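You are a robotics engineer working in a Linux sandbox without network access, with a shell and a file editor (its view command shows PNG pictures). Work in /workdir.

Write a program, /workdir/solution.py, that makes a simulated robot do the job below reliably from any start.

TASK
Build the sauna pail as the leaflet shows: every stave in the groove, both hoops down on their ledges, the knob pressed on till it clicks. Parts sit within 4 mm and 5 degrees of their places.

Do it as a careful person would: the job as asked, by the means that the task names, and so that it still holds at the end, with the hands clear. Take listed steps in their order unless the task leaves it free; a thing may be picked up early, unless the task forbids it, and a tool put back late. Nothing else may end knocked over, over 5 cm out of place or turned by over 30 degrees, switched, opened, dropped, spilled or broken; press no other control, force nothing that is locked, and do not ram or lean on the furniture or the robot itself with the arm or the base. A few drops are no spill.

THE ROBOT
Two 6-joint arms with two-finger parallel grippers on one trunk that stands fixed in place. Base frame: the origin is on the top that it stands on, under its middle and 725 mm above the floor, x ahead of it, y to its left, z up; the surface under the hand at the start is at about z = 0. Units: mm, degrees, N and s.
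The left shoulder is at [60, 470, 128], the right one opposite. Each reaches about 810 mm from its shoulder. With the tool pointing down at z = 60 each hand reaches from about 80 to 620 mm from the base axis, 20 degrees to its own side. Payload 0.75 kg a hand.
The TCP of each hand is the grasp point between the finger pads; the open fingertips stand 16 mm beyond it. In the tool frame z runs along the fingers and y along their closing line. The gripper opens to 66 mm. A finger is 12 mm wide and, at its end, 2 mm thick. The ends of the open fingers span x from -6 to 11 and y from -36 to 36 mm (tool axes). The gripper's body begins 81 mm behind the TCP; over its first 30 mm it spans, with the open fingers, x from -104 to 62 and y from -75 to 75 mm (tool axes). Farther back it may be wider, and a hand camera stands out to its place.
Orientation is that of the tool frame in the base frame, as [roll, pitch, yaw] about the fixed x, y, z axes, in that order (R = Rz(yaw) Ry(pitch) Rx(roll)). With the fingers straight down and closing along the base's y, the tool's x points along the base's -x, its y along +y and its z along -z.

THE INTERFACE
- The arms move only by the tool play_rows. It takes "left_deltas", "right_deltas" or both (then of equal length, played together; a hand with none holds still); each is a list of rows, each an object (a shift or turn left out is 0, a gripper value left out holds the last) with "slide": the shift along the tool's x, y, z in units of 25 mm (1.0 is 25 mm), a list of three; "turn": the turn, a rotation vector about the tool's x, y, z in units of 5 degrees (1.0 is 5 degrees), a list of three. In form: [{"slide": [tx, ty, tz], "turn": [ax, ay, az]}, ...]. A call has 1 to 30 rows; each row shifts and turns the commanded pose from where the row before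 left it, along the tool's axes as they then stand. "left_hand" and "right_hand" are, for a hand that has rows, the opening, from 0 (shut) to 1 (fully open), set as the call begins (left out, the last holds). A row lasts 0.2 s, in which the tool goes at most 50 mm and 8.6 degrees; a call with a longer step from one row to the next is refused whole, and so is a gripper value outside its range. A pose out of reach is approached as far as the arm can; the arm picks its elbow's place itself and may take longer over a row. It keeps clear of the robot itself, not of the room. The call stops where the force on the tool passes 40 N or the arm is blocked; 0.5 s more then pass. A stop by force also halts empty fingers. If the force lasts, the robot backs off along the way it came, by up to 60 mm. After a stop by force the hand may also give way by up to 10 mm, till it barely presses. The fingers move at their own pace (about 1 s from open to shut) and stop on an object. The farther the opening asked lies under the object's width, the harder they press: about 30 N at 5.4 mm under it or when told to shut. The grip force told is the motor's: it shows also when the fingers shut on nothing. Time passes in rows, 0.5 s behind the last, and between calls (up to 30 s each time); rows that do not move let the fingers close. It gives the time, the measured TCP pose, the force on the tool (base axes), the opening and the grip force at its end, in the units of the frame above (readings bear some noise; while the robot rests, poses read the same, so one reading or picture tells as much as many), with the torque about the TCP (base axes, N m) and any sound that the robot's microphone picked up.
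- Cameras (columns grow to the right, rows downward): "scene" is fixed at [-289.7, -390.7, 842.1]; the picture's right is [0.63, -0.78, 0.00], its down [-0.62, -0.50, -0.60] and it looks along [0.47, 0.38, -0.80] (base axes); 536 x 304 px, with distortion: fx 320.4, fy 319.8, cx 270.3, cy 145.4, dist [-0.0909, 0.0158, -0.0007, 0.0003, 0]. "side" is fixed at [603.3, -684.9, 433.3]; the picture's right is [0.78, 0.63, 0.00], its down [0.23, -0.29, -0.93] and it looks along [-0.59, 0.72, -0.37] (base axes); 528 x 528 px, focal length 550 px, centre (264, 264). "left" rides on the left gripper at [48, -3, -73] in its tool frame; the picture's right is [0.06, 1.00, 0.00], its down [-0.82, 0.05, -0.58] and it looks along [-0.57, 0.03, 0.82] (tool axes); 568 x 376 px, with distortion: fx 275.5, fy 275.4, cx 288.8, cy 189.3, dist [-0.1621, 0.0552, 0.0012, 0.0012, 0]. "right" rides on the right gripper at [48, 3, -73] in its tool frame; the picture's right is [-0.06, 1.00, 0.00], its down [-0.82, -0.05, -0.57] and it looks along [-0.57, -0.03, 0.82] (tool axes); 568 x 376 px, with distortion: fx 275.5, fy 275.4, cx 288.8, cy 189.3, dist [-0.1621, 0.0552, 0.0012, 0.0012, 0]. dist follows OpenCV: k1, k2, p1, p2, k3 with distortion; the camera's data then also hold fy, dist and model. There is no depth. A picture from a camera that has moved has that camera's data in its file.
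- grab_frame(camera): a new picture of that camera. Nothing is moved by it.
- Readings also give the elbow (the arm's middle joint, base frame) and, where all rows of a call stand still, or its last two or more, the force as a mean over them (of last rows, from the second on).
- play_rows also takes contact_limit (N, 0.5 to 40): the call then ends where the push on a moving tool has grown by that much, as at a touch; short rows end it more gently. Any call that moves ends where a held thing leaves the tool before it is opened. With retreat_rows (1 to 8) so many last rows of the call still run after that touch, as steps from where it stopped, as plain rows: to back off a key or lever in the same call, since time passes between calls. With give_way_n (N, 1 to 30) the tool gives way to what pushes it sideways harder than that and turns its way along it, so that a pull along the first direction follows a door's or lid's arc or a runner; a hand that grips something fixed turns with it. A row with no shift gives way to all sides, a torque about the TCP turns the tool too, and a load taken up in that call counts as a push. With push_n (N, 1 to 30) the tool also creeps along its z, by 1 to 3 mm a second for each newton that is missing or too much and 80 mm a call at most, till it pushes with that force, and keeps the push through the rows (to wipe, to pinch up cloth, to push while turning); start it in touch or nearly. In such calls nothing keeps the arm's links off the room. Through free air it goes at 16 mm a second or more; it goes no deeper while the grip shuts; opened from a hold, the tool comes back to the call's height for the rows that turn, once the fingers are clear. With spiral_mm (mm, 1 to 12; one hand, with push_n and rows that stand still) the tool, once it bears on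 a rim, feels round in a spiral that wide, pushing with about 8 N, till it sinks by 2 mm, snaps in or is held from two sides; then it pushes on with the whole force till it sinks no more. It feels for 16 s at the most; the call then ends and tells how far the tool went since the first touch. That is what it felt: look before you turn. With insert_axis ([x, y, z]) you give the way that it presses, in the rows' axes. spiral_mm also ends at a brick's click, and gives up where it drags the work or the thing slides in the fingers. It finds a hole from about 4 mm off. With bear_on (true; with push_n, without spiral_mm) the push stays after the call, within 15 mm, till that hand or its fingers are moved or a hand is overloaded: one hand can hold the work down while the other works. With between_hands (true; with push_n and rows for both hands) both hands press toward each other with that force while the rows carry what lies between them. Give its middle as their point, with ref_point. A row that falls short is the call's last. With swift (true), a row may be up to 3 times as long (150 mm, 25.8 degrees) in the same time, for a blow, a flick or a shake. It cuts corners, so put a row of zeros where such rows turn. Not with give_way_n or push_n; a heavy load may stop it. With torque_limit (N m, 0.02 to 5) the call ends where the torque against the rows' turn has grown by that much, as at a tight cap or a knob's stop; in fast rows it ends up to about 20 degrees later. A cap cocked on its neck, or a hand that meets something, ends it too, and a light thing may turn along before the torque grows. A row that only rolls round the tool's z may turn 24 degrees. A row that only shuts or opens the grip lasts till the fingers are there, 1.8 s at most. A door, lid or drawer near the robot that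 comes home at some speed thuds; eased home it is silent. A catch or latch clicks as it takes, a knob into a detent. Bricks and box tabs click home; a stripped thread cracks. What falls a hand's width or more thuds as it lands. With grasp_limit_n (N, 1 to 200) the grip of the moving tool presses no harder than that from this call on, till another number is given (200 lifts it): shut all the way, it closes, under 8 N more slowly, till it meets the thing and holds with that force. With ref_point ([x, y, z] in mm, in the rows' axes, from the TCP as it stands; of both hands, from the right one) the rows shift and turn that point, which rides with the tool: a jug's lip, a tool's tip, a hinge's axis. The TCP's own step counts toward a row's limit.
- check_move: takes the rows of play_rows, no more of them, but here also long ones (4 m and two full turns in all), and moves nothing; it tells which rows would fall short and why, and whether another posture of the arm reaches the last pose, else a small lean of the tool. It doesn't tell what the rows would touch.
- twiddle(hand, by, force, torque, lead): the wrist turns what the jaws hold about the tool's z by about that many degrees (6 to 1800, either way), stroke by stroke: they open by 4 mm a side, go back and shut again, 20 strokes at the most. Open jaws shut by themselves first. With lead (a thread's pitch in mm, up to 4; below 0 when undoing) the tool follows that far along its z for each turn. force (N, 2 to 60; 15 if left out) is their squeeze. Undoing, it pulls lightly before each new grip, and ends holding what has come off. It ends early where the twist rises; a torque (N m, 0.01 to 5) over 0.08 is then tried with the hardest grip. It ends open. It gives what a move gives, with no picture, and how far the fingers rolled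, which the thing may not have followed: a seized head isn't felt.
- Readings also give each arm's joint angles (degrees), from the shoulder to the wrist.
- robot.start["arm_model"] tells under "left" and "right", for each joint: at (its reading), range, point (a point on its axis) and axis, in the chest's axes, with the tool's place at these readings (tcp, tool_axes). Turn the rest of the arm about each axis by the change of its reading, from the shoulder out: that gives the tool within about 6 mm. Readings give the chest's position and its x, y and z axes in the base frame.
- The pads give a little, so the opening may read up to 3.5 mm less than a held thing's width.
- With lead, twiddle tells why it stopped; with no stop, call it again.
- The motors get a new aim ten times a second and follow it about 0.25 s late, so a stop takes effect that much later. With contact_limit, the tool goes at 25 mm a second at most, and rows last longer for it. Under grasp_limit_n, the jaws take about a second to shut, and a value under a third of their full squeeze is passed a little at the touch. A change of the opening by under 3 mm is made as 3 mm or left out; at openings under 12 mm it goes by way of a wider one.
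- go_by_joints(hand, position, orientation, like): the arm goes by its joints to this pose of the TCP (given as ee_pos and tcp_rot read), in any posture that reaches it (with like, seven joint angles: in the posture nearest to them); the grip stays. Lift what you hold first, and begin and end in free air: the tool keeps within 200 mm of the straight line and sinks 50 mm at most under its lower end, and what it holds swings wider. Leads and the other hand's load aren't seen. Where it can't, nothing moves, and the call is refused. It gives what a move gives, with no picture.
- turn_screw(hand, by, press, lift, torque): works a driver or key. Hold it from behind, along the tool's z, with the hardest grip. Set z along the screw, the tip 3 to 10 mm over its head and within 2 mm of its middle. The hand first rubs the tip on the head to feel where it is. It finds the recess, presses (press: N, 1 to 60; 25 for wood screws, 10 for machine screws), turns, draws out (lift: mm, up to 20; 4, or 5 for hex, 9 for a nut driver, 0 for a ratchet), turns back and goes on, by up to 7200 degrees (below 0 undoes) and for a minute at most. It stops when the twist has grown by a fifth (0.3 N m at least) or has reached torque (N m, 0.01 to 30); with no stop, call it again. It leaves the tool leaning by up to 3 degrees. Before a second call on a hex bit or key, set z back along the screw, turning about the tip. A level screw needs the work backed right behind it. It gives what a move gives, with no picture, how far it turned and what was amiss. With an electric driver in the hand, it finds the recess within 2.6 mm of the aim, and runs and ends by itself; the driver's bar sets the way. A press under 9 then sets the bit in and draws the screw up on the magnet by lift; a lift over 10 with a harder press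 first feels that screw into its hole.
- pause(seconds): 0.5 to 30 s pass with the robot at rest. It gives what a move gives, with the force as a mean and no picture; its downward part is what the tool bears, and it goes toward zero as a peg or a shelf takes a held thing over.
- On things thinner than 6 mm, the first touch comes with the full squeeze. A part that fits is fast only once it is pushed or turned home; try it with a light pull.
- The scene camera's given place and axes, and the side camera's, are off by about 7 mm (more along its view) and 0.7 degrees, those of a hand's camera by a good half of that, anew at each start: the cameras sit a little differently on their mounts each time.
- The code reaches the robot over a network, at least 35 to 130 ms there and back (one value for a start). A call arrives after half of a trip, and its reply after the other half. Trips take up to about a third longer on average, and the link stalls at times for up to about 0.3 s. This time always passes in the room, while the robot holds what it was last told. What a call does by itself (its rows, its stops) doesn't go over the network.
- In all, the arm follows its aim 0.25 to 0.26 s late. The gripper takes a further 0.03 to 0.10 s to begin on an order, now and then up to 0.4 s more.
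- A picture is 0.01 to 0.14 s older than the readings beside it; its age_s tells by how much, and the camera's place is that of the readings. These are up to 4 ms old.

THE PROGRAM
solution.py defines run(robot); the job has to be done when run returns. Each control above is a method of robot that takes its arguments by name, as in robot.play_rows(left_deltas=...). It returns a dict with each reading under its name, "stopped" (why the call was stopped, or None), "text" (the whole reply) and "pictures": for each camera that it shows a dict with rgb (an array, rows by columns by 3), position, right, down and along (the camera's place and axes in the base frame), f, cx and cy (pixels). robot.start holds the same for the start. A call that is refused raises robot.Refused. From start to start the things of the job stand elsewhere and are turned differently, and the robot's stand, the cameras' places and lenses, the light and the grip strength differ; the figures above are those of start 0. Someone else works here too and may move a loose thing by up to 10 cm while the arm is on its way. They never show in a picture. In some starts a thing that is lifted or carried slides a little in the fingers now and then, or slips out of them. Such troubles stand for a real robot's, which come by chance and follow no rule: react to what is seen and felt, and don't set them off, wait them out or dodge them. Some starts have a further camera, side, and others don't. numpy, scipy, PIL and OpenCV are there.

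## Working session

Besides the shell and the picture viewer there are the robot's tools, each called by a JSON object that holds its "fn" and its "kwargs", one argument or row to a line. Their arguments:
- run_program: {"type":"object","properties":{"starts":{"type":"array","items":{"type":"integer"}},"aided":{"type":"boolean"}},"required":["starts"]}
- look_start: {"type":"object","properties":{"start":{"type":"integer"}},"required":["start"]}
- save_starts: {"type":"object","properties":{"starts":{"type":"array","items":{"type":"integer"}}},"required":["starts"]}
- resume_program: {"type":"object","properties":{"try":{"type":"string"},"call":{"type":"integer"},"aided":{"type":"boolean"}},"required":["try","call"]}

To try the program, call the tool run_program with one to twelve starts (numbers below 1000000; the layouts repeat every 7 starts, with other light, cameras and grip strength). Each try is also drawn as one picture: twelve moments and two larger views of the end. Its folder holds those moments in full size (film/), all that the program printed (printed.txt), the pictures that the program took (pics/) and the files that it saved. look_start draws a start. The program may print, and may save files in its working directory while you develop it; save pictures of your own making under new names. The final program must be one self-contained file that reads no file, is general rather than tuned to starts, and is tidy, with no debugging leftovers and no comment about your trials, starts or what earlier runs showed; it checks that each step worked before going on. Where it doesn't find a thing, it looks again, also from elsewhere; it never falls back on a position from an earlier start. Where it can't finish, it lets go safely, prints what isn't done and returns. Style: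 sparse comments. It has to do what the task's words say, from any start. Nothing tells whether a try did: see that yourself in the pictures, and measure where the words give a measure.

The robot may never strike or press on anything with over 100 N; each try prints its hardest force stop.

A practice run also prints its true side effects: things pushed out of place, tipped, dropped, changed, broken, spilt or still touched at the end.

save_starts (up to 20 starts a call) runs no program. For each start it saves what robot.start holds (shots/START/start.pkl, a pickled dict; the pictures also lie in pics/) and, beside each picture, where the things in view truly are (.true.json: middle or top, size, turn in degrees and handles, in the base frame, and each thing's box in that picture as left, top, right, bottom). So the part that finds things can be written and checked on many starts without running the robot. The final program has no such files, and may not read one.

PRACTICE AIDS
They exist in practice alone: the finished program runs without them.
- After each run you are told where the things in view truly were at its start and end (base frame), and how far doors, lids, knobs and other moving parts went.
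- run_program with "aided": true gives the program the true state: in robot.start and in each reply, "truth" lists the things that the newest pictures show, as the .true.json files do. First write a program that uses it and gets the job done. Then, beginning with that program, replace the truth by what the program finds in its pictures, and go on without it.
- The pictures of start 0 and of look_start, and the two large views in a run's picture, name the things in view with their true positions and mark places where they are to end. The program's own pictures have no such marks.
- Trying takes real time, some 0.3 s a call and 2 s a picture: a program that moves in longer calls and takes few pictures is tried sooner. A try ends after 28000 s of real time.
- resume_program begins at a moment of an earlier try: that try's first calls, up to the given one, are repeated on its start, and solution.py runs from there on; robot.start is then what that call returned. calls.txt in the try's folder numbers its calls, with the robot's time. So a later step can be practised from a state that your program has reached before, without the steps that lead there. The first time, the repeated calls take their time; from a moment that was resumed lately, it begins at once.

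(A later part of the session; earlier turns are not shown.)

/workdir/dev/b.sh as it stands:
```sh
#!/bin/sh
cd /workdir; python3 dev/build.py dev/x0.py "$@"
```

{"fn": "run_program", "kwargs": {
  "starts": [100,101,102,103,104,105,106,107,108,109,110,111],
  "aided": false
}}

```text
start 100: the program ran to its end; ended at 895 s after 538 calls; force stops 0; side effects: none; picture: runs/042_start100/film.png
truly, at the start (base frame, mm): pail bottom middle [218.0, -51.0, 16.0], turned -94.0 degrees; handle stave middle [312.0, 208.0, 111.0], turned -97.0 degrees; stave middle [306.0, 159.0, 76.0], turned -97.0 degrees; stave middle [300.0, 109.0, 76.0], turned -97.0 degrees; stave middle [253.0, 216.0, 76.0], turned -97.0 degrees; stave middle [247.0, 166.0, 76.0], turned -97.0 degrees; stave middle [241.0, 116.0, 76.0], turned -97.0 degrees; stave middle [310.0, -255.0, 76.0], turned -99.0 degrees; stave middle [302.0, -304.0, 76.0], turned -99.0 degrees; stave middle [295.0, -354.0, 76.0], turned -99.0 degrees; stave middle [250.0, -246.0, 76.0], turned -99.0 degrees; stave middle [243.0, -295.0, 76.0], turned -99.0 degrees; stave middle [235.0, -344.0, 76.0], turned -99.0 degrees; copper hoop middle [81.0, 200.0, 9.0], turned -100.0 degrees; black hoop middle [78.0, -279.0, 9.0], turned -80.0 degrees; grip knob middle [32.0, -126.0, 14.0], turned -89.0 degrees
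truly, at the end (base frame, mm): pail bottom middle [232.0, -41.0, 16.0], turned -74.0 degrees; handle stave middle [311.0, -16.0, 105.0], turned 16.0 degrees; stave middle [172.0, 16.0, 70.0], turned 136.0 degrees; stave middle [151.0, -21.0, 70.0], turned 166.0 degrees; stave middle [208.0, 39.0, 70.0], turned 106.0 degrees; stave middle [251.0, 40.0, 70.0], turned 77.0 degrees; stave middle [288.0, 20.0, 70.0], turned 47.0 degrees; stave middle [313.0, -59.0, 70.0], turned -14.0 degrees; stave middle [292.0, -98.0, 70.0], turned -43.0 degrees; stave middle [256.0, -119.0, 70.0], turned -74.0 degrees; stave middle [212.0, -121.0, 70.0], turned -104.0 degrees; stave middle [174.0, -101.0, 70.0], turned -134.0 degrees; stave middle [152.0, -63.0, 70.0], turned -164.0 degrees; copper hoop middle [232.0, -41.0, 73.0], turned -10.0 degrees; black hoop middle [232.0, -41.0, 113.0], turned -172.0 degrees; grip knob middle [307.0, -18.0, 205.0], turned -173.0 degrees
The pail is built.

start 101: the program ran to its end; ended at 988 s after 601 calls; force stops 0; side effects: none; picture: runs/042_start101/film.png
truly, at the start (base frame, mm): pail bottom middle [203.0, -39.0, 16.0], turned -99.0 degrees; handle stave middle [320.0, 242.0, 111.0], turned -91.0 degrees; stave middle [320.0, 192.0, 76.0], turned -91.0 degrees; stave middle [319.0, 142.0, 76.0], turned -91.0 degrees; stave middle [260.0, 243.0, 76.0], turned -91.0 degrees; stave middle [260.0, 193.0, 76.0], turned -91.0 degrees; stave middle [259.0, 143.0, 76.0], turned -91.0 degrees; stave middle [310.0, -261.0, 76.0], turned -107.0 degrees; stave middle [296.0, -309.0, 76.0], turned -107.0 degrees; stave middle [282.0, -357.0, 76.0], turned -107.0 degrees; stave middle [253.0, -244.0, 76.0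], turned -107.0 degrees; stave middle [238.0, -292.0, 76.0], turned -107.0 degrees; stave middle [224.0, -340.0, 76.0], turned -107.0 degrees; copper hoop middle [82.0, 199.0, 9.0], turned -104.0 degrees; black hoop middle [62.0, -266.0, 9.0], turned -90.0 degrees; grip knob middle [-1.0, -117.0, 14.0], turned -90.0 degrees
truly, at the end (base frame, mm): pail bottom middle [243.0, -9.0, 16.0], turned -72.0 degrees; handle stave middle [322.0, 16.0, 105.0], turned 18.0 degrees; stave middle [182.0, 47.0, 70.0], turned 137.0 degrees; stave middle [162.0, 9.0, 70.0], turned 167.0 degrees; stave middle [218.0, 70.0, 70.0], turned 108.0 degrees; stave middle [261.0, 72.0, 70.0], turned 78.0 degrees; stave middle [299.0, 52.0, 70.0], turned 48.0 degrees; stave middle [324.0, -27.0, 70.0], turned -12.0 degrees; stave middle [305.0, -64.0, 70.0], turned -43.0 degrees; stave middle [268.0, -87.0, 70.0], turned -72.0 degrees; stave middle [225.0, -89.0, 70.0], turned -102.0 degrees; stave middle [186.0, -69.0, 70.0], turned -133.0 degrees; stave middle [164.0, -33.0, 70.0], turned -163.0 degrees; copper hoop middle [243.0, -10.0, 73.0], turned -13.0 degrees; black hoop middle [243.0, -10.0, 113.0], turned 179.0 degrees; grip knob middle [318.0, 15.0, 205.0], turned 160.0 degrees
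The pail is built.

start 102: the program ran to its end; ended at 897 s after 522 calls; force stops 0; side effects: none; picture: runs/042_start102/film.png
truly, at the start (base frame, mm): pail bottom middle [219.0, -53.0, 16.0], turned -90.0 degrees; handle stave middle [301.0, 198.0, 111.0], turned -95.0 degrees; stave middle [297.0, 148.0, 76.0], turned -95.0 degrees; stave middle [293.0, 98.0, 76.0], turned -95.0 degrees; stave middle [241.0, 203.0, 76.0], turned -95.0 degrees; stave middle [237.0, 153.0, 76.0], turned -95.0 degrees; stave middle [233.0, 103.0, 76.0], turned -95.0 degrees; stave middle [300.0, -250.0, 76.0], turned -88.0 degrees; stave middle [302.0, -300.0, 76.0], turned -88.0 degrees; stave middle [304.0, -350.0, 76.0], turned -88.0 degrees; stave middle [240.0, -252.0, 76.0], turned -88.0 degrees; stave middle [242.0, -302.0, 76.0], turned -88.0 degrees; stave middle [244.0, -352.0, 76.0], turned -88.0 degrees; copper hoop middle [85.0, 207.0, 9.0], turned -94.0 degrees; black hoop middle [86.0, -271.0, 9.0], turned -91.0 degrees; grip knob middle [5.0, -121.0, 14.0], turned -112.0 degrees
truly, at the end (base frame, mm): pail bottom middle [234.0, -53.0, 16.0], turned -75.0 degrees; handle stave middle [314.0, -31.0, 105.0], turned 15.0 degrees; stave middle [176.0, 5.0, 70.0], turned 135.0 degrees; stave middle [154.0, -33.0, 70.0], turned 165.0 degrees; stave middle [213.0, 27.0, 70.0], turned 106.0 degrees; stave middle [256.0, 27.0, 70.0], turned 76.0 degrees; stave middle [293.0, 6.0, 70.0], turned 46.0 degrees; stave middle [257.0, -133.0, 70.0], turned -74.0 degrees; stave middle [293.0, -111.0, 70.0], turned -45.0 degrees; stave middle [314.0, -74.0, 70.0], turned -15.0 degrees; stave middle [154.0, -76.0, 70.0], turned -164.0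 degrees; stave middle [177.0, -112.0, 70.0], turned -134.0 degrees; stave middle [214.0, -133.0, 70.0], turned -104.0 degrees; copper hoop middle [234.0, -52.0, 73.0], turned -6.0 degrees; black hoop middle [235.0, -55.0, 113.0], turned 179.0 degrees; grip knob middle [309.0, -32.0, 205.0], turned 153.0 degrees
The pail is built.

start 103: the program ran to its end; ended at 950 s after 543 calls; force stops 0; side effects: none; picture: runs/042_start103/film.png
truly, at the start (base frame, mm): pail bottom middle [212.0, -37.0, 16.0], turned -86.0 degrees; handle stave middle [311.0, 251.0, 111.0], turned -105.0 degrees; stave middle [298.0, 202.0, 76.0], turned -105.0 degrees; stave middle [285.0, 154.0, 76.0], turned -105.0 degrees; stave middle [253.0, 266.0, 76.0], turned -105.0 degrees; stave middle [240.0, 218.0, 76.0], turned -105.0 degrees; stave middle [227.0, 170.0, 76.0], turned -105.0 degrees; stave middle [288.0, -263.0, 76.0], turned -91.0 degrees; stave middle [287.0, -313.0, 76.0], turned -91.0 degrees; stave middle [286.0, -363.0, 76.0], turned -91.0 degrees; stave middle [228.0, -262.0, 76.0], turned -91.0 degrees; stave middle [227.0, -312.0, 76.0], turned -91.0 degrees; stave middle [226.0, -362.0, 76.0], turned -91.0 degrees; copper hoop middle [72.0, 201.0, 9.0], turned -92.0 degrees; black hoop middle [71.0, -277.0, 9.0], turned -93.0 degrees; grip knob middle [3.0, -134.0, 14.0], turned -85.0 degrees
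truly, at the end (base frame, mm): pail bottom middle [233.0, -9.0, 16.0], turned -73.0 degrees; handle stave middle [312.0, 17.0, 105.0], turned 18.0 degrees; stave middle [172.0, 48.0, 70.0], turned 136.0 degrees; stave middle [152.0, 11.0, 70.0], turned 166.0 degrees; stave middle [208.0, 71.0, 70.0], turned 107.0 degrees; stave middle [251.0, 73.0, 70.0], turned 77.0 degrees; stave middle [289.0, 53.0, 70.0], turned 47.0 degrees; stave middle [313.0, -27.0, 70.0], turned -13.0 degrees; stave middle [293.0, -65.0, 70.0], turned -43.0 degrees; stave middle [257.0, -88.0, 70.0], turned -73.0 degrees; stave middle [213.0, -89.0, 70.0], turned -104.0 degrees; stave middle [175.0, -68.0, 70.0], turned -134.0 degrees; stave middle [153.0, -32.0, 70.0], turned -163.0 degrees; copper hoop middle [233.0, -8.0, 73.0], turned -3.0 degrees; black hoop middle [233.0, -8.0, 113.0], turned 176.0 degrees; grip knob middle [309.0, 16.0, 205.0], turned 177.0 degrees
The pail is built.

start 104: the program ran to its end; ended at 379 s after 220 calls; force stops 1, the hardest at 40 N; side effects: sp stave2 is still touched; picture: runs/042_start104/film.png
truly, at the start (base frame, mm): pail bottom middle [162.0, -15.0, 16.0], turned -88.0 degrees; handle stave middle [264.0, 226.0, 111.0], turned -95.0 degrees; stave middle [260.0, 176.0, 76.0], turned -95.0 degrees; stave middle [256.0, 126.0, 76.0], turned -95.0 degrees; stave middle [204.0, 231.0, 76.0], turned -95.0 degrees; stave middle [200.0, 181.0, 76.0], turned -95.0 degrees; stave middle [196.0, 131.0, 76.0], turned -95.0 degrees; stave middle [238.0, -197.0, 76.0], turned -91.0 degrees; stave middle [238.0, -247.0, 76.0], turned -91.0 degrees; stave middle [237.0, -297.0, 76.0], turned -91.0 degrees; stave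 middle [178.0, -197.0, 76.0], turned -91.0 degrees; stave middle [178.0, -247.0, 76.0], turned -91.0 degrees; stave middle [177.0, -297.0, 76.0], turned -91.0 degrees; copper hoop middle [23.0, 238.0, 9.0], turned -97.0 degrees; black hoop middle [23.0, -262.0, 9.0], turned -93.0 degrees; grip knob middle [30.0, -118.0, 14.0], turned -83.0 degrees
truly, at the end (base frame, mm): pail bottom middle [228.0, -29.0, 16.0], turned -74.0 degrees; handle stave middle [309.0, -8.0, 105.0], turned 15.0 degrees; stave middle [169.0, 29.0, 70.0], turned 136.0 degrees; stave middle [286.0, 143.0, 99.0], turned -89.0 degrees; stave middle [207.0, 52.0, 70.0], turned 106.0 degrees; stave middle [250.0, 51.0, 70.0], turned 76.0 degrees; stave middle [287.0, 30.0, 70.0], turned 46.0 degrees; stave middle [238.0, -197.0, 76.0], turned -91.0 degrees; stave middle [238.0, -247.0, 76.0], turned -91.0 degrees; stave middle [237.0, -297.0, 76.0], turned -91.0 degrees; stave middle [178.0, -197.0, 76.0], turned -91.0 degrees; stave middle [178.0, -247.0, 76.0], turned -91.0 degrees; stave middle [177.0, -297.0, 76.0], turned -91.0 degrees; copper hoop middle [23.0, 238.0, 9.0], turned -97.0 degrees; black hoop middle [23.0, -262.0, 9.0], turned -93.0 degrees; grip knob middle [30.0, -118.0, 14.0], turned -83.0 degrees
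Trying again, as the left arm was stopped on its way.
Stopped, as the left hand met something on its way down. Not done: the left staves, the right staves, the copper hoop, the black hoop, the knob.
The hands may not be clear, as the left hand met something on its way down.

start 105: the program ran to its end; ended at 846 s after 463 calls; force stops 0; side effects: none; picture: runs/042_start105/film.png
truly, at the start (base frame, mm): pail bottom middle [186.0, 13.0, 16.0], turned -77.0 degrees; handle stave middle [258.0, 278.0, 111.0], turned -101.0 degrees; stave middle [249.0, 229.0, 76.0], turned -101.0 degrees; stave middle [239.0, 180.0, 76.0], turned -101.0 degrees; stave middle [199.0, 289.0, 76.0], turned -101.0 degrees; stave middle [190.0, 240.0, 76.0], turned -101.0 degrees; stave middle [180.0, 191.0, 76.0], turned -101.0 degrees; stave middle [247.0, -223.0, 76.0], turned -97.0 degrees; stave middle [241.0, -272.0, 76.0], turned -97.0 degrees; stave middle [235.0, -322.0, 76.0], turned -97.0 degrees; stave middle [188.0, -215.0, 76.0], turned -97.0 degrees; stave middle [182.0, -265.0, 76.0], turned -97.0 degrees; stave middle [175.0, -314.0, 76.0], turned -97.0 degrees; copper hoop middle [38.0, 254.0, 9.0], turned -89.0 degrees; black hoop middle [23.0, -251.0, 9.0], turned -84.0 degrees; grip knob middle [18.0, -95.0, 14.0], turned -94.0 degrees
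truly, at the end (base frame, mm): pail bottom middle [240.0, -2.0, 16.0], turned -73.0 degrees; handle stave middle [320.0, 21.0, 105.0], turned 17.0 degrees; stave middle [179.0, 55.0, 70.0], turned 135.0 degrees; stave middle [159.0, 17.0, 70.0], turned 167.0 degrees; stave middle [216.0, 76.0, 70.0], turned 106.0 degrees; stave middle [259.0, 77.0, 70.0], turned 77.0 degrees; stave middle [297.0, 57.0, 70.0], turned 47.0 degrees; stave middle [320.0, -22.0, 70.0], turned -14.0 degrees; stave middle [299.0, -59.0, 70.0], turned -44.0 degrees; stave middle [160.0, -25.0, 70.0], turned -163.0 degrees; stave middle [262.0, -81.0, 70.0], turned -74.0 degrees; stave middle [220.0, -82.0, 70.0], turned -104.0 degrees; stave middle [182.0, -61.0, 70.0], turned -133.0 degrees; copper hoop middle [240.0, 0.0, 96.0], turned 9.0 degrees; black hoop middle [23.0, -251.0, 9.0], turned -84.0 degrees; grip knob middle [18.0, -95.0, 14.0], turned -94.0 degrees
Trying again, as the copper hoop is not where it was.
Trying again, as the pail was not found.
Trying again, as the pail was not found.
Stopped, as the pail was not found. Not done: the copper hoop, the black hoop, the knob.

start 106: the program ran to its end; ended at 865 s after 508 calls; force stops 0; side effects: none; picture: runs/042_start106/film.png
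truly, at the start (base frame, mm): pail bottom middle [207.0, -26.0, 16.0], turned -95.0 degrees; handle stave middle [319.0, 233.0, 111.0], turned -106.0 degrees; stave middle [306.0, 185.0, 76.0], turned -106.0 degrees; stave middle [292.0, 137.0, 76.0], turned -106.0 degrees; stave middle [261.0, 249.0, 76.0], turned -106.0 degrees; stave middle [248.0, 201.0, 76.0], turned -106.0 degrees; stave middle [234.0, 153.0, 76.0], turned -106.0 degrees; stave middle [323.0, -232.0, 76.0], turned -93.0 degrees; stave middle [321.0, -282.0, 76.0], turned -93.0 degrees; stave middle [319.0, -332.0, 76.0], turned -93.0 degrees; stave middle [263.0, -229.0, 76.0], turned -93.0 degrees; stave middle [261.0, -279.0, 76.0], turned -93.0 degrees; stave middle [259.0, -329.0, 76.0], turned -93.0 degrees; copper hoop middle [73.0, 193.0, 9.0], turned -90.0 degrees; black hoop middle [71.0, -279.0, 9.0], turned -100.0 degrees; grip knob middle [67.0, -137.0, 14.0], turned -73.0 degrees
truly, at the end (base frame, mm): pail bottom middle [242.0, -16.0, 16.0], turned -73.0 degrees; handle stave middle [322.0, 7.0, 105.0], turned 16.0 degrees; stave middle [181.0, 41.0, 70.0], turned 137.0 degrees; stave middle [161.0, 2.0, 70.0], turned 167.0 degrees; stave middle [219.0, 64.0, 70.0], turned 106.0 degrees; stave middle [261.0, 65.0, 70.0], turned 77.0 degrees; stave middle [299.0, 44.0, 70.0], turned 47.0 degrees; stave middle [323.0, -36.0, 70.0], turned -13.0 degrees; stave middle [302.0, -73.0, 70.0], turned -43.0 degrees; stave middle [266.0, -95.0, 70.0], turned -73.0 degrees; stave middle [223.0, -97.0, 70.0], turned -103.0 degrees; stave middle [186.0, -77.0, 70.0], turned -133.0 degrees; stave middle [163.0, -41.0, 70.0], turned -164.0 degrees; copper hoop middle [242.0, -17.0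, 73.0], turned -1.0 degrees; black hoop middle [242.0, -17.0, 113.0], turned 171.0 degrees; grip knob middle [318.0, 6.0, 205.0], turned -151.0 degrees
The pail is built.

start 107: the program ran to its end; ended at 895 s after 549 calls; force stops 0; side effects: none; picture: runs/042_start107/film.png
truly, at the start (base frame, mm): pail bottom middle [218.0, -51.0, 16.0], turned -94.0 degrees; handle stave middle [312.0, 208.0, 111.0], turned -97.0 degrees; stave middle [306.0, 159.0, 76.0], turned -97.0 degrees; stave middle [300.0, 109.0, 76.0], turned -97.0 degrees; stave middle [253.0, 216.0, 76.0], turned -97.0 degrees; stave middle [247.0, 166.0, 76.0], turned -97.0 degrees; stave middle [241.0, 116.0, 76.0], turned -97.0 degrees; stave middle [310.0, -255.0, 76.0], turned -99.0 degrees; stave middle [302.0, -304.0, 76.0], turned -99.0 degrees; stave middle [295.0, -354.0, 76.0], turned -99.0 degrees; stave middle [250.0, -246.0, 76.0], turned -99.0 degrees; stave middle [243.0, -295.0, 76.0], turned -99.0 degrees; stave middle [235.0, -344.0, 76.0], turned -99.0 degrees; copper hoop middle [81.0, 200.0, 9.0], turned -100.0 degrees; black hoop middle [78.0, -279.0, 9.0], turned -80.0 degrees; grip knob middle [32.0, -126.0, 14.0], turned -89.0 degrees
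truly, at the end (base frame, mm): pail bottom middle [233.0, -45.0, 16.0], turned -74.0 degrees; handle stave middle [313.0, -23.0, 105.0], turned 16.0 degrees; stave middle [174.0, 13.0, 70.0], turned 136.0 degrees; stave middle [153.0, -25.0, 70.0], turned 166.0 degrees; stave middle [211.0, 35.0, 70.0], turned 106.0 degrees; stave middle [255.0, 35.0, 70.0], turned 76.0 degrees; stave middle [292.0, 14.0, 70.0], turned 46.0 degrees; stave middle [314.0, -65.0, 70.0], turned -14.0 degrees; stave middle [293.0, -103.0, 70.0], turned -44.0 degrees; stave middle [256.0, -124.0, 70.0], turned -74.0 degrees; stave middle [213.0, -125.0, 70.0], turned -104.0 degrees; stave middle [176.0, -104.0, 70.0], turned -134.0 degrees; stave middle [153.0, -68.0, 70.0], turned -164.0 degrees; copper hoop middle [233.0, -44.0, 73.0], turned -8.0 degrees; black hoop middle [233.0, -46.0, 113.0], turned -170.0 degrees; grip knob middle [309.0, -24.0, 205.0], turned -174.0 degrees
The pail is built.

start 108: the program ran to its end; ended at 950 s after 574 calls; force stops 0; side effects: none; picture: runs/042_start108/film.png
truly, at the start (base frame, mm): pail bottom middle [203.0, -39.0, 16.0], turned -99.0 degrees; handle stave middle [320.0, 242.0, 111.0], turned -91.0 degrees; stave middle [320.0, 192.0, 76.0], turned -91.0 degrees; stave middle [319.0, 142.0, 76.0], turned -91.0 degrees; stave middle [260.0, 243.0, 76.0], turned -91.0 degrees; stave middle [260.0, 193.0, 76.0], turned -91.0 degrees; stave middle [259.0, 143.0, 76.0], turned -91.0 degrees; stave middle [310.0, -261.0, 76.0], turned -107.0 degrees; stave middle [296.0, -309.0, 76.0], turned -107.0 degrees; stave middle [282.0, -357.0, 76.0], turned -107.0 degrees; stave middle [253.0, -244.0, 76.0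], turned -107.0 degrees; stave middle [238.0, -292.0, 76.0], turned -107.0 degrees; stave middle [224.0, -340.0, 76.0], turned -107.0 degrees; copper hoop middle [82.0, 199.0, 9.0], turned -104.0 degrees; black hoop middle [62.0, -266.0, 9.0], turned -90.0 degrees; grip knob middle [-1.0, -117.0, 14.0], turned -90.0 degrees
truly, at the end (base frame, mm): pail bottom middle [240.0, -16.0, 16.0], turned -63.0 degrees; handle stave middle [322.0, -20.0, 105.0], turned -4.0 degrees; stave middle [170.0, 29.0, 70.0], turned 147.0 degrees; stave middle [201.0, 58.0, 70.0], turned 117.0 degrees; stave middle [243.0, 67.0, 70.0], turned 87.0 degrees; stave middle [284.0, 54.0, 70.0], turned 57.0 degrees; stave middle [313.0, 22.0, 70.0], turned 28.0 degrees; stave middle [309.0, -62.0, 70.0], turned -34.0 degrees; stave middle [276.0, -90.0, 70.0], turned -63.0 degrees; stave middle [157.0, -11.0, 70.0], turned 177.0 degrees; stave middle [234.0, -99.0, 70.0], turned -93.0 degrees; stave middle [193.0, -85.0, 70.0], turned -123.0 degrees; stave middle [165.0, -53.0, 70.0], turned -153.0 degrees; copper hoop middle [239.0, -15.0, 73.0], turned -14.0 degrees; black hoop middle [240.0, -17.0, 113.0], turned -180.0 degrees; grip knob middle [319.0, -20.0, 205.0], turned 164.0 degrees
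The pail is built.

start 109: the program ran to its end; ended at 837 s after 502 calls; force stops 0; side effects: none; picture: runs/042_start109/film.png
truly, at the start (base frame, mm): pail bottom middle [219.0, -53.0, 16.0], turned -90.0 degrees; handle stave middle [301.0, 198.0, 111.0], turned -95.0 degrees; stave middle [297.0, 148.0, 76.0], turned -95.0 degrees; stave middle [293.0, 98.0, 76.0], turned -95.0 degrees; stave middle [241.0, 203.0, 76.0], turned -95.0 degrees; stave middle [237.0, 153.0, 76.0], turned -95.0 degrees; stave middle [233.0, 103.0, 76.0], turned -95.0 degrees; stave middle [300.0, -250.0, 76.0], turned -88.0 degrees; stave middle [302.0, -300.0, 76.0], turned -88.0 degrees; stave middle [304.0, -350.0, 76.0], turned -88.0 degrees; stave middle [240.0, -252.0, 76.0], turned -88.0 degrees; stave middle [242.0, -302.0, 76.0], turned -88.0 degrees; stave middle [244.0, -352.0, 76.0], turned -88.0 degrees; copper hoop middle [84.0, 207.0, 9.0], turned -94.0 degrees; black hoop middle [86.0, -271.0, 9.0], turned -91.0 degrees; grip knob middle [6.0, -121.0, 14.0], turned -112.0 degrees
truly, at the end (base frame, mm): pail bottom middle [235.0, -50.0, 16.0], turned -77.0 degrees; handle stave middle [317.0, -32.0, 105.0], turned 12.0 degrees; stave middle [179.0, 10.0, 70.0], turned 133.0 degrees; stave middle [156.0, -26.0, 70.0], turned 163.0 degrees; stave middle [217.0, 30.0, 70.0], turned 103.0 degrees; stave middle [260.0, 28.0, 70.0], turned 73.0 degrees; stave middle [297.0, 5.0, 70.0], turned 43.0 degrees; stave middle [254.0, -130.0, 70.0], turned -77.0 degrees; stave middle [292.0, -111.0, 70.0], turned -47.0 degrees; stave middle [315.0, -75.0, 70.0], turned -18.0 degrees; stave middle [155.0, -69.0, 70.0], turned -167.0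 degrees; stave middle [175.0, -107.0, 70.0], turned -137.0 degrees; stave middle [211.0, -129.0, 70.0], turned -107.0 degrees; copper hoop middle [236.0, -49.0, 73.0], turned -7.0 degrees; black hoop middle [236.0, -51.0, 113.0], turned 178.0 degrees; grip knob middle [313.0, -33.0, 205.0], turned 152.0 degrees
The pail is built.

start 110: the program ran to its end; ended at 851 s after 509 calls; force stops 0; side effects: none; picture: runs/042_start110/film.png
truly, at the start (base frame, mm): pail bottom middle [212.0, -37.0, 16.0], turned -86.0 degrees; handle stave middle [311.0, 251.0, 111.0], turned -105.0 degrees; stave middle [298.0, 202.0, 76.0], turned -105.0 degrees; stave middle [285.0, 154.0, 76.0], turned -105.0 degrees; stave middle [253.0, 266.0, 76.0], turned -105.0 degrees; stave middle [240.0, 218.0, 76.0], turned -105.0 degrees; stave middle [227.0, 170.0, 76.0], turned -105.0 degrees; stave middle [288.0, -264.0, 76.0], turned -91.0 degrees; stave middle [287.0, -314.0, 76.0], turned -91.0 degrees; stave middle [286.0, -364.0, 76.0], turned -91.0 degrees; stave middle [228.0, -262.0, 76.0], turned -91.0 degrees; stave middle [227.0, -312.0, 76.0], turned -91.0 degrees; stave middle [226.0, -362.0, 76.0], turned -91.0 degrees; copper hoop middle [72.0, 201.0, 9.0], turned -92.0 degrees; black hoop middle [71.0, -277.0, 9.0], turned -93.0 degrees; grip knob middle [3.0, -134.0, 14.0], turned -85.0 degrees
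truly, at the end (base frame, mm): pail bottom middle [232.0, -11.0, 16.0], turned -73.0 degrees; handle stave middle [311.0, 14.0, 105.0], turned 17.0 degrees; stave middle [172.0, 46.0, 70.0], turned 137.0 degrees; stave middle [151.0, 9.0, 70.0], turned 167.0 degrees; stave middle [208.0, 69.0, 70.0], turned 106.0 degrees; stave middle [251.0, 70.0, 70.0], turned 77.0 degrees; stave middle [288.0, 50.0, 70.0], turned 47.0 degrees; stave middle [312.0, -30.0, 70.0], turned -13.0 degrees; stave middle [293.0, -67.0, 70.0], turned -43.0 degrees; stave middle [256.0, -90.0, 70.0], turned -73.0 degrees; stave middle [212.0, -91.0, 70.0], turned -103.0 degrees; stave middle [174.0, -71.0, 70.0], turned -133.0 degrees; stave middle [152.0, -35.0, 70.0], turned -163.0 degrees; copper hoop middle [232.0, -10.0, 73.0], turned -5.0 degrees; black hoop middle [232.0, -11.0, 113.0], turned 175.0 degrees; grip knob middle [307.0, 13.0, 205.0], turned 174.0 degrees
The pail is built.

start 111: the program ran to its end; ended at 934 s after 530 calls; force stops 0; side effects: none; picture: runs/042_start111/film.png
truly, at the start (base frame, mm): pail bottom middle [162.0, -15.0, 16.0], turned -88.0 degrees; handle stave middle [264.0, 226.0, 111.0], turned -95.0 degrees; stave middle [260.0, 176.0, 76.0], turned -95.0 degrees; stave middle [256.0, 126.0, 76.0], turned -95.0 degrees; stave middle [204.0, 231.0, 76.0], turned -95.0 degrees; stave middle [200.0, 181.0, 76.0], turned -95.0 degrees; stave middle [196.0, 131.0, 76.0], turned -95.0 degrees; stave middle [238.0, -197.0, 76.0], turned -91.0 degrees; stave middle [238.0, -247.0, 76.0], turned -91.0 degrees; stave middle [237.0, -297.0, 76.0], turned -91.0 degrees; stave middle [178.0, -197.0, 76.0], turned -91.0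 degrees; stave middle [178.0, -247.0, 76.0], turned -91.0 degrees; stave middle [177.0, -297.0, 76.0], turned -91.0 degrees; copper hoop middle [23.0, 238.0, 9.0], turned -97.0 degrees; black hoop middle [23.0, -262.0, 9.0], turned -93.0 degrees; grip knob middle [30.0, -118.0, 14.0], turned -83.0 degrees
truly, at the end (base frame, mm): pail bottom middle [225.0, -18.0, 16.0], turned -75.0 degrees; handle stave middle [305.0, 4.0, 105.0], turned 15.0 degrees; stave middle [167.0, 41.0, 70.0], turned 134.0 degrees; stave middle [145.0, 4.0, 70.0], turned 164.0 degrees; stave middle [204.0, 62.0, 70.0], turned 105.0 degrees; stave middle [247.0, 62.0, 70.0], turned 75.0 degrees; stave middle [284.0, 41.0, 70.0], turned 45.0 degrees; stave middle [247.0, -97.0, 70.0], turned -75.0 degrees; stave middle [285.0, -76.0, 70.0], turned -45.0 degrees; stave middle [305.0, -38.0, 70.0], turned -15.0 degrees; stave middle [144.0, -38.0, 70.0], turned -166.0 degrees; stave middle [165.0, -75.0, 70.0], turned -136.0 degrees; stave middle [202.0, -97.0, 70.0], turned -105.0 degrees; copper hoop middle [225.0, -19.0, 73.0], turned -47.0 degrees; black hoop middle [225.0, -18.0, 113.0], turned 178.0 degrees; grip knob middle [-59.0, -118.0, 14.0], turned -96.0 degrees
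Trying again, as the knob is not where it was.
Trying again, as the right hand met something on its way down.
Stopped, as the right arm was stopped on its way. Not done: the knob.
```

View /workdir/runs/042_start104/film.png

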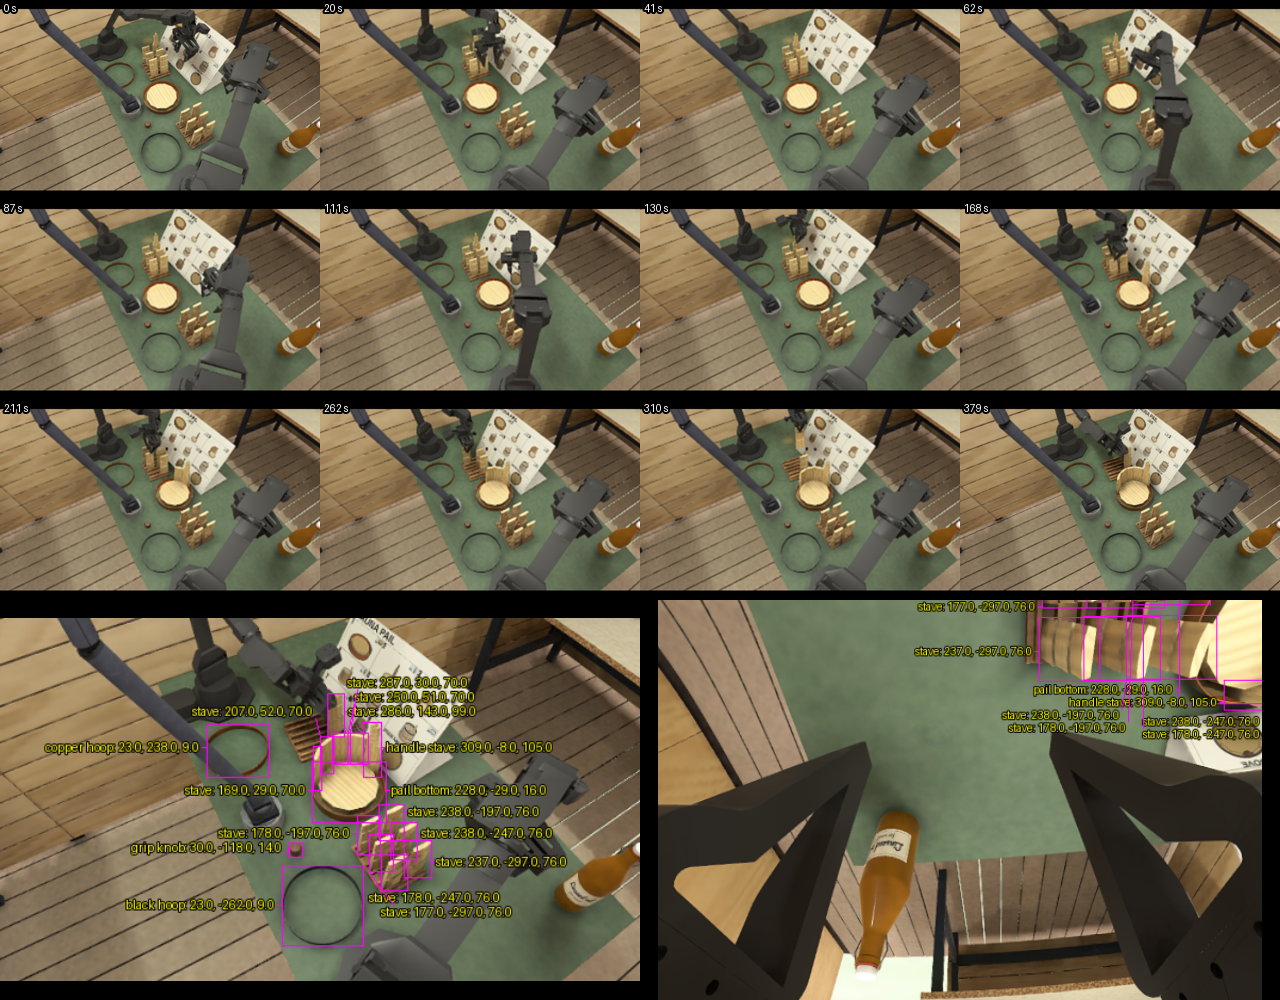

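```bash
cd /workdir/runs; ls 042_start104 042_start104/film; ls 042_start104/pics | tail -12; tail -32 042_start104/calls.txt | cut -c1-260
```

```text
042_start104:
calls.txt
film
film.png
pics
printed.txt
solution.py

042_start104/film:
00_0s.png
01_20s.png
02_41s.png
03_62s.png
04_87s.png
05_111s.png
06_130s.png
07_168s.png
08_211s.png
09_262s.png
10_310s.png
11_379s.png
231_left.json
231_left.png
234_left.json
234_left.png
237_left.json
237_left.png
245_left.json
245_left.png
251_left.json
251_left.png
255_left.json
255_left.png
189 323.4 s play_rows
190 324.6 s play_rows
191 325.9 s play_rows
192 327.1 s play_rows
193 328.2 s play_rows
194 329.4 s play_rows
195 329.5 s grab_frame
196 331.8 s play_rows
197 333.9 s play_rows
198 334.0 s grab_frame
199 335.7 s play_rows
200 341.9 s play_rows
201 341.9 s grab_frame
202 344.4 s play_rows
203 345.6 s play_rows
204 346.8 s play_rows
205 348.9 s play_rows
206 350.7 s play_rows
207 353.1 s play_rows
208 353.1 s grab_frame
209 357.9 s play_rows
210 360.4 s play_rows
211 365.4 s play_rows
212 369.0 s play_rows
213 369.0 s grab_frame
214 372.5 s play_rows
215 373.2 s play_rows
216 374.6 s play_rows
217 374.7 s grab_frame
218 377.6 s play_rows
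219 378.4 s play_rows
220 379.1 s play_rows
```

```bash
cd /workdir/dev; ./b.sh; tail -c 300 ../solution.py; tail -30 ../runs/042_start111/calls.txt | tr '\n' ';'; echo; tail -42 ../runs/042_start105/calls.txt | tr '\n' ';'
```

```text
: note('   ~~', heard)
                return r
            return f
    try:
        _run(Counted())
    except Exception:
        traceback.print_exc(); note(traceback.format_exc())
    finally:
        pickle.dump(LOG, open('log.pkl', 'wb')); open('notes.txt', 'w').write('\n'.join(NOTES) + '\n')
501 864.9 s grab_frame;502 865.5 s grab_frame;503 867.0 s play_rows;504 871.9 s play_rows;505 872.8 s play_rows;506 877.6 s play_rows;507 882.6 s play_rows;508 882.7 s grab_frame;509 882.9 s grab_frame;510 887.5 s play_rows;511 887.5 s grab_frame;512 891.5 s play_rows;513 891.5 s grab_frame;514 893.6 s play_rows;515 895.6 s play_rows;516 902.0 s play_rows;517 907.0 s play_rows;518 907.0 s grab_frame;519 907.2 s grab_frame;520 912.6 s play_rows;521 912.7 s grab_frame;522 916.6 s play_rows;523 916.7 s grab_frame;524 918.9 s play_rows;525 919.7 s play_rows;526 920.5 s play_rows;527 922.5 s play_rows;528 925.3 s play_rows;529 931.9 s play_rows;530 933.9 s play_rows;
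422 744.2 s play_rows;423 745.6 s play_rows;424 745.8 s grab_frame;425 747.8 s play_rows;426 749.0 s play_rows;427 750.2 s play_rows;428 751.9 s play_rows;429 753.5 s play_rows;430 754.7 s play_rows;431 754.9 s grab_frame;432 757.3 s play_rows;433 759.1 s play_rows;434 763.0 s play_rows;435 764.4 s play_rows;436 764.6 s grab_frame;437 765.5 s grab_frame;438 767.5 s play_rows;439 772.4 s play_rows;440 777.2 s play_rows;441 777.4 s grab_frame;442 779.1 s play_rows;443 785.6 s play_rows;444 790.6 s play_rows;445 795.5 s play_rows;446 795.6 s grab_frame;447 796.4 s grab_frame;448 798.2 s play_rows;449 802.8 s play_rows;450 807.5 s play_rows;451 807.6 s grab_frame;452 809.3 s play_rows;453 815.8 s play_rows;454 820.8 s play_rows;455 825.7 s play_rows;456 825.8 s grab_frame;457 826.6 s grab_frame;458 828.8 s play_rows;459 833.4 s play_rows;460 838.1 s play_rows;461 838.2 s grab_frame;462 839.8 s play_rows;463 846.3 s play_rows;
```

{"fn": "run_program", "kwargs": {
  "starts": [104,105,111],
  "aided": true
}}

```text
start 104: the program ran to its end; ended at 442 s after 255 calls; force stops 1, the hardest at 40 N; side effects: none; picture: runs/043_start104/film.png
truly, at the start (base frame, mm): pail bottom middle [162.0, -15.0, 16.0], turned -88.0 degrees; handle stave middle [264.0, 226.0, 111.0], turned -95.0 degrees; stave middle [260.0, 176.0, 76.0], turned -95.0 degrees; stave middle [256.0, 126.0, 76.0], turned -95.0 degrees; stave middle [204.0, 231.0, 76.0], turned -95.0 degrees; stave middle [200.0, 181.0, 76.0], turned -95.0 degrees; stave middle [196.0, 131.0, 76.0], turned -95.0 degrees; stave middle [238.0, -197.0, 76.0], turned -91.0 degrees; stave middle [238.0, -247.0, 76.0], turned -91.0 degrees; stave middle [237.0, -297.0, 76.0], turned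 -91.0 degrees; stave middle [178.0, -197.0, 76.0], turned -91.0 degrees; stave middle [178.0, -247.0, 76.0], turned -91.0 degrees; stave middle [177.0, -297.0, 76.0], turned -91.0 degrees; copper hoop middle [23.0, 238.0, 9.0], turned -97.0 degrees; black hoop middle [23.0, -262.0, 9.0], turned -93.0 degrees; grip knob middle [30.0, -118.0, 14.0], turned -83.0 degrees
truly, at the end (base frame, mm): pail bottom middle [223.0, -6.0, 16.0], turned -92.0 degrees; handle stave middle [306.0, -9.0, 105.0], turned -2.0 degrees; stave middle [184.0, 67.0, 70.0], turned 118.0 degrees; stave middle [273.0, 127.0, 33.0], turned -95.0 degrees; stave middle [226.0, 77.0, 70.0], turned 88.0 degrees; stave middle [266.0, 65.0, 70.0], turned 58.0 degrees; stave middle [296.0, 34.0, 70.0], turned 28.0 degrees; stave middle [238.0, -197.0, 76.0], turned -91.0 degrees; stave middle [238.0, -247.0, 76.0], turned -91.0 degrees; stave middle [237.0, -297.0, 76.0], turned -91.0 degrees; stave middle [178.0, -197.0, 76.0], turned -91.0 degrees; stave middle [178.0, -247.0, 76.0], turned -91.0 degrees; stave middle [177.0, -297.0, 76.0], turned -91.0 degrees; copper hoop middle [23.0, 238.0, 9.0], turned -97.0 degrees; black hoop middle [23.0, -262.0, 9.0], turned -93.0 degrees; grip knob middle [30.0, -118.0, 14.0], turned -83.0 degrees
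Trying again, as the left arm was stopped on its way.
Trying again, as the left hand missed the stave.
Trying again, as a stave is not where it was.
Stopped, as the left rack was not found. Not done: the left staves, the right staves, the copper hoop, the black hoop, the knob.

start 105: the program ran to its end; ended at 878 s after 493 calls; force stops 0; side effects: none; picture: runs/043_start105/film.png
truly, at the start (base frame, mm): pail bottom middle [186.0, 13.0, 16.0], turned -77.0 degrees; handle stave middle [258.0, 278.0, 111.0], turned -101.0 degrees; stave middle [249.0, 229.0, 76.0], turned -101.0 degrees; stave middle [239.0, 180.0, 76.0], turned -101.0 degrees; stave middle [199.0, 289.0, 76.0], turned -101.0 degrees; stave middle [190.0, 240.0, 76.0], turned -101.0 degrees; stave middle [180.0, 191.0, 76.0], turned -101.0 degrees; stave middle [247.0, -223.0, 76.0], turned -97.0 degrees; stave middle [241.0, -272.0, 76.0], turned -97.0 degrees; stave middle [235.0, -322.0, 76.0], turned -97.0 degrees; stave middle [188.0, -215.0, 76.0], turned -97.0 degrees; stave middle [182.0, -265.0, 76.0], turned -97.0 degrees; stave middle [175.0, -314.0, 76.0], turned -97.0 degrees; copper hoop middle [38.0, 254.0, 9.0], turned -89.0 degrees; black hoop middle [23.0, -251.0, 9.0], turned -84.0 degrees; grip knob middle [18.0, -95.0, 14.0], turned -94.0 degrees
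truly, at the end (base frame, mm): pail bottom middle [240.0, -2.0, 16.0], turned -75.0 degrees; handle stave middle [320.0, 19.0, 105.0], turned 16.0 degrees; stave middle [180.0, 56.0, 70.0], turned 135.0 degrees; stave middle [159.0, 19.0, 70.0], turned 165.0 degrees; stave middle [218.0, 79.0, 70.0], turned 106.0 degrees; stave middle [261.0, 79.0, 70.0], turned 75.0 degrees; stave middle [298.0, 56.0, 70.0], turned 45.0 degrees; stave middle [319.0, -25.0, 70.0], turned -14.0 degrees; stave middle [297.0, -62.0, 70.0], turned -45.0 degrees; stave middle [159.0, -23.0, 70.0], turned -166.0 degrees; stave middle [259.0, -82.0, 70.0], turned -75.0 degrees; stave middle [216.0, -82.0, 70.0], turned -106.0 degrees; stave middle [180.0, -60.0, 70.0], turned -136.0 degrees; copper hoop middle [51.0, 254.0, 9.0], turned -90.0 degrees; black hoop middle [23.0, -251.0, 9.0], turned -84.0 degrees; grip knob middle [18.0, -95.0, 14.0], turned -94.0 degrees
Trying again, as the copper hoop slipped out of the left hand.
Trying again, as the copper hoop has slid in the fingers.
Trying again, as the copper hoop has slid in the fingers.
Stopped, as the copper hoop has slid in the fingers. Not done: the copper hoop, the black hoop, the knob.

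start 111: the program ran to its end; ended at 936 s after 541 calls; force stops 0; side effects: none; picture: runs/043_start111/film.png
truly, at the start (base frame, mm): pail bottom middle [162.0, -15.0, 16.0], turned -88.0 degrees; handle stave middle [264.0, 226.0, 111.0], turned -95.0 degrees; stave middle [260.0, 176.0, 76.0], turned -95.0 degrees; stave middle [256.0, 126.0, 76.0], turned -95.0 degrees; stave middle [204.0, 231.0, 76.0], turned -95.0 degrees; stave middle [200.0, 181.0, 76.0], turned -95.0 degrees; stave middle [196.0, 131.0, 76.0], turned -95.0 degrees; stave middle [238.0, -197.0, 76.0], turned -91.0 degrees; stave middle [238.0, -247.0, 76.0], turned -91.0 degrees; stave middle [237.0, -297.0, 76.0], turned -91.0 degrees; stave middle [178.0, -197.0, 76.0], turned -91.0 degrees; stave middle [178.0, -247.0, 76.0], turned -91.0 degrees; stave middle [177.0, -297.0, 76.0], turned -91.0 degrees; copper hoop middle [23.0, 238.0, 9.0], turned -97.0 degrees; black hoop middle [23.0, -262.0, 9.0], turned -93.0 degrees; grip knob middle [30.0, -118.0, 14.0], turned -83.0 degrees
truly, at the end (base frame, mm): pail bottom middle [232.0, -27.0, 16.0], turned -75.0 degrees; handle stave middle [312.0, -5.0, 105.0], turned 16.0 degrees; stave middle [173.0, 31.0, 70.0], turned 135.0 degrees; stave middle [151.0, -7.0, 70.0], turned 165.0 degrees; stave middle [210.0, 52.0, 70.0], turned 105.0 degrees; stave middle [252.0, 53.0, 70.0], turned 75.0 degrees; stave middle [290.0, 32.0, 70.0], turned 46.0 degrees; stave middle [255.0, -107.0, 70.0], turned -75.0 degrees; stave middle [292.0, -85.0, 70.0], turned -44.0 degrees; stave middle [312.0, -48.0, 70.0], turned -14.0 degrees; stave middle [152.0, -50.0, 70.0], turned -165.0 degrees; stave middle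 [174.0, -87.0, 70.0], turned -135.0 degrees; stave middle [212.0, -108.0, 70.0], turned -105.0 degrees; copper hoop middle [232.0, -28.0, 73.0], turned -48.0 degrees; black hoop middle [232.0, -28.0, 113.0], turned 178.0 degrees; grip knob middle [308.0, -7.0, 205.0], turned -172.0 degrees
The pail is built.
```

```bash
cd /workdir/runs; grep -n "==\|TROUBLE\|!!" 043_start104/notes.txt | cut -c1-260; grep -n -B14 -A32 "TROUBLE the left arm was stopped" 043_start104/notes.txt | cut -c1-420
```

```text
56:== slot 0 left side 1 tilt 10 slack 13.13 [-55.  30.   0.]
83:== slot 1 left side 1 tilt 12 slack 9.87 [ 45. -30.   0.]
111:== slot 2 left side 1 tilt 10 slack 5.16 [ -5. -30.   0.]
139:== slot 3 left side 1 tilt 4 slack 2.45 [-55. -30.   0.]
167:== slot 4 left side -1 tilt 10 slack 2.30 [-5. 30.  0.]
195:== slot 5 left side -1 tilt 26 slack 0.46 [45. 30.  0.]
203:   !! left ['stopped in row 8 (left hand): the force on the tool passed its limit at 40 N (the readings are from after the stop); the commanded pose is now the measured one']
204:   TROUBLE the left arm was stopped on its way
218:== slot 5 left side -1 tilt 26 slack 0.46 [45. 30.  0.]
224:   TROUBLE the left hand missed the stave
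229:== slot 5 left side -1 tilt 24 slack -0.16 [45. 30.  0.]
232:   TROUBLE a stave is not where it was
241:   TROUBLE the left rack was not found
190-   depth 24.82 seated [0.26 0.63 1.35] 0.79
191-   pic 464 left call 198
192-   pail 0.80 87 [225.92 -31.62  31.93] [-0.04 -0.07 16.4 ] +- [0.23 0.29 0.29]
193-   placed 4 0.87 104 [ 1.16  1.89 -0.08] [-0.   -0.07  0.64]
194-saved 4 call 199
195-== slot 5 left side -1 tilt 26 slack 0.46 [45. 30.  0.]
196-   pic 472 left call 201
197-   rack stave 0.81 125 [ 2.23 -1.9  -0.01] [-0.07 -0.72  0.05]
198-     inch [-0. -0. -5.] -> [ 0.22 -0.86  0.04] [0.05 0.03 0.31]
199-     inch [-0. -0. -5.] -> [-0.12  0.3   0.22] [0.08 0.06 0.33]
200-   width 8.80
201-   pic 487 left call 208
202-   in hand 0.80 161 [ 0.44  0.88 -1.92] [-0.22 -0.05  0.09] +- [0.12 0.51 0.15]
203-   !! left ['stopped in row 8 (left hand): the force on the tool passed its limit at 40 N (the readings are from after the stop); the commanded pose is now the measured one']
204:   TROUBLE the left arm was stopped on its way
205-   pic 498 left call 213
206-   in hand 0.33 62 [0. 0. 0.] [0. 0. 0.] +- [0.22 1.35 0.25]
207-     inch [-0. -0. -4.] -> [-0.71 -2.46  3.48] [-2.33  0.11  0.22]
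208-     inch [-0. -0. -3.] -> [-0.36 -0.92  1.36] [-2.38  0.03  0.25]
209-     inch [-0.  -0.  -2.5] -> [ 0.36 -0.78  1.06] [-2.38 -0.    0.3 ]
210-   at rim [0.79 0.41 2.55]
211-     inch [-0.  -0.  -4.5] -> [ 0.32 -0.48 -0.06] [-2.31  0.    0.36]
212-     inch [-0.   -0.   -2.53] -> [ 0.32 -0.21 -0.3 ] [-2.34 -0.02  0.34]
213-     inch [-0.   -0.   -3.21] -> [ 0.47 -0.01  0.38] [-2.34 -0.05  0.43]
214-     inch [-0.   -0.   -3.82] -> [ 0.63 -0.97 -0.43] [-2.33 -0.02  0.63]
215-   pic 517 left call 222
216-   in hand 0.31 59 [0. 0. 0.] [0. 0. 0.] +- [0.22 1.47 0.27]
217-   depth 24.94 seated [0.5  0.39 0.79] 3.08
218-== slot 5 left side -1 tilt 26 slack 0.46 [45. 30.  0.]
219-   pic 530 left call 228
220-   rack stave 0.47 60 [-1.71  8.03 -2.31] [-0.04 -0.09  1.33]
221-     inch [-0. -0. -5.] -> [ 0.8  -0.79  3.6 ] [-2.54  0.02  0.36]
222-     inch [-0. -0. -5.] -> [ 0.84 -0.54  1.54] [-2.55 -0.    0.49]
223-   width 0.00
224-   TROUBLE the left hand missed the stave
225-   pic 551 left call 238
226-rack 0.73200274 0.36 24 [194.02 217.83  12.22] [ -0.18  -0.13 -93.53]
227-   pic 556 left call 240
228-rack 0.71795654 0.69 35 [203.61 202.83  12.54] [ -0.35   0.08 -93.91]
229-== slot 5 left side -1 tilt 24 slack -0.16 [45. 30.  0.]
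230-   pic 561 left call 242
231-   rack stave 0.31 41 [1.26 0.61 0.13] [-0.19 -0.48  0.95]
232-   TROUBLE a stave is not where it was
233-   pic 572 left call 247
234-rack 0.72116107 0.48 34 [242.26 215.25  13.42] [  0.14  -0.05 -92.27]
235-   pic 577 left call 249
236-rack 0.7245426 0.43 28 [256.16 199.06  12.09] [ -0.09   0.05 -94.14]
```

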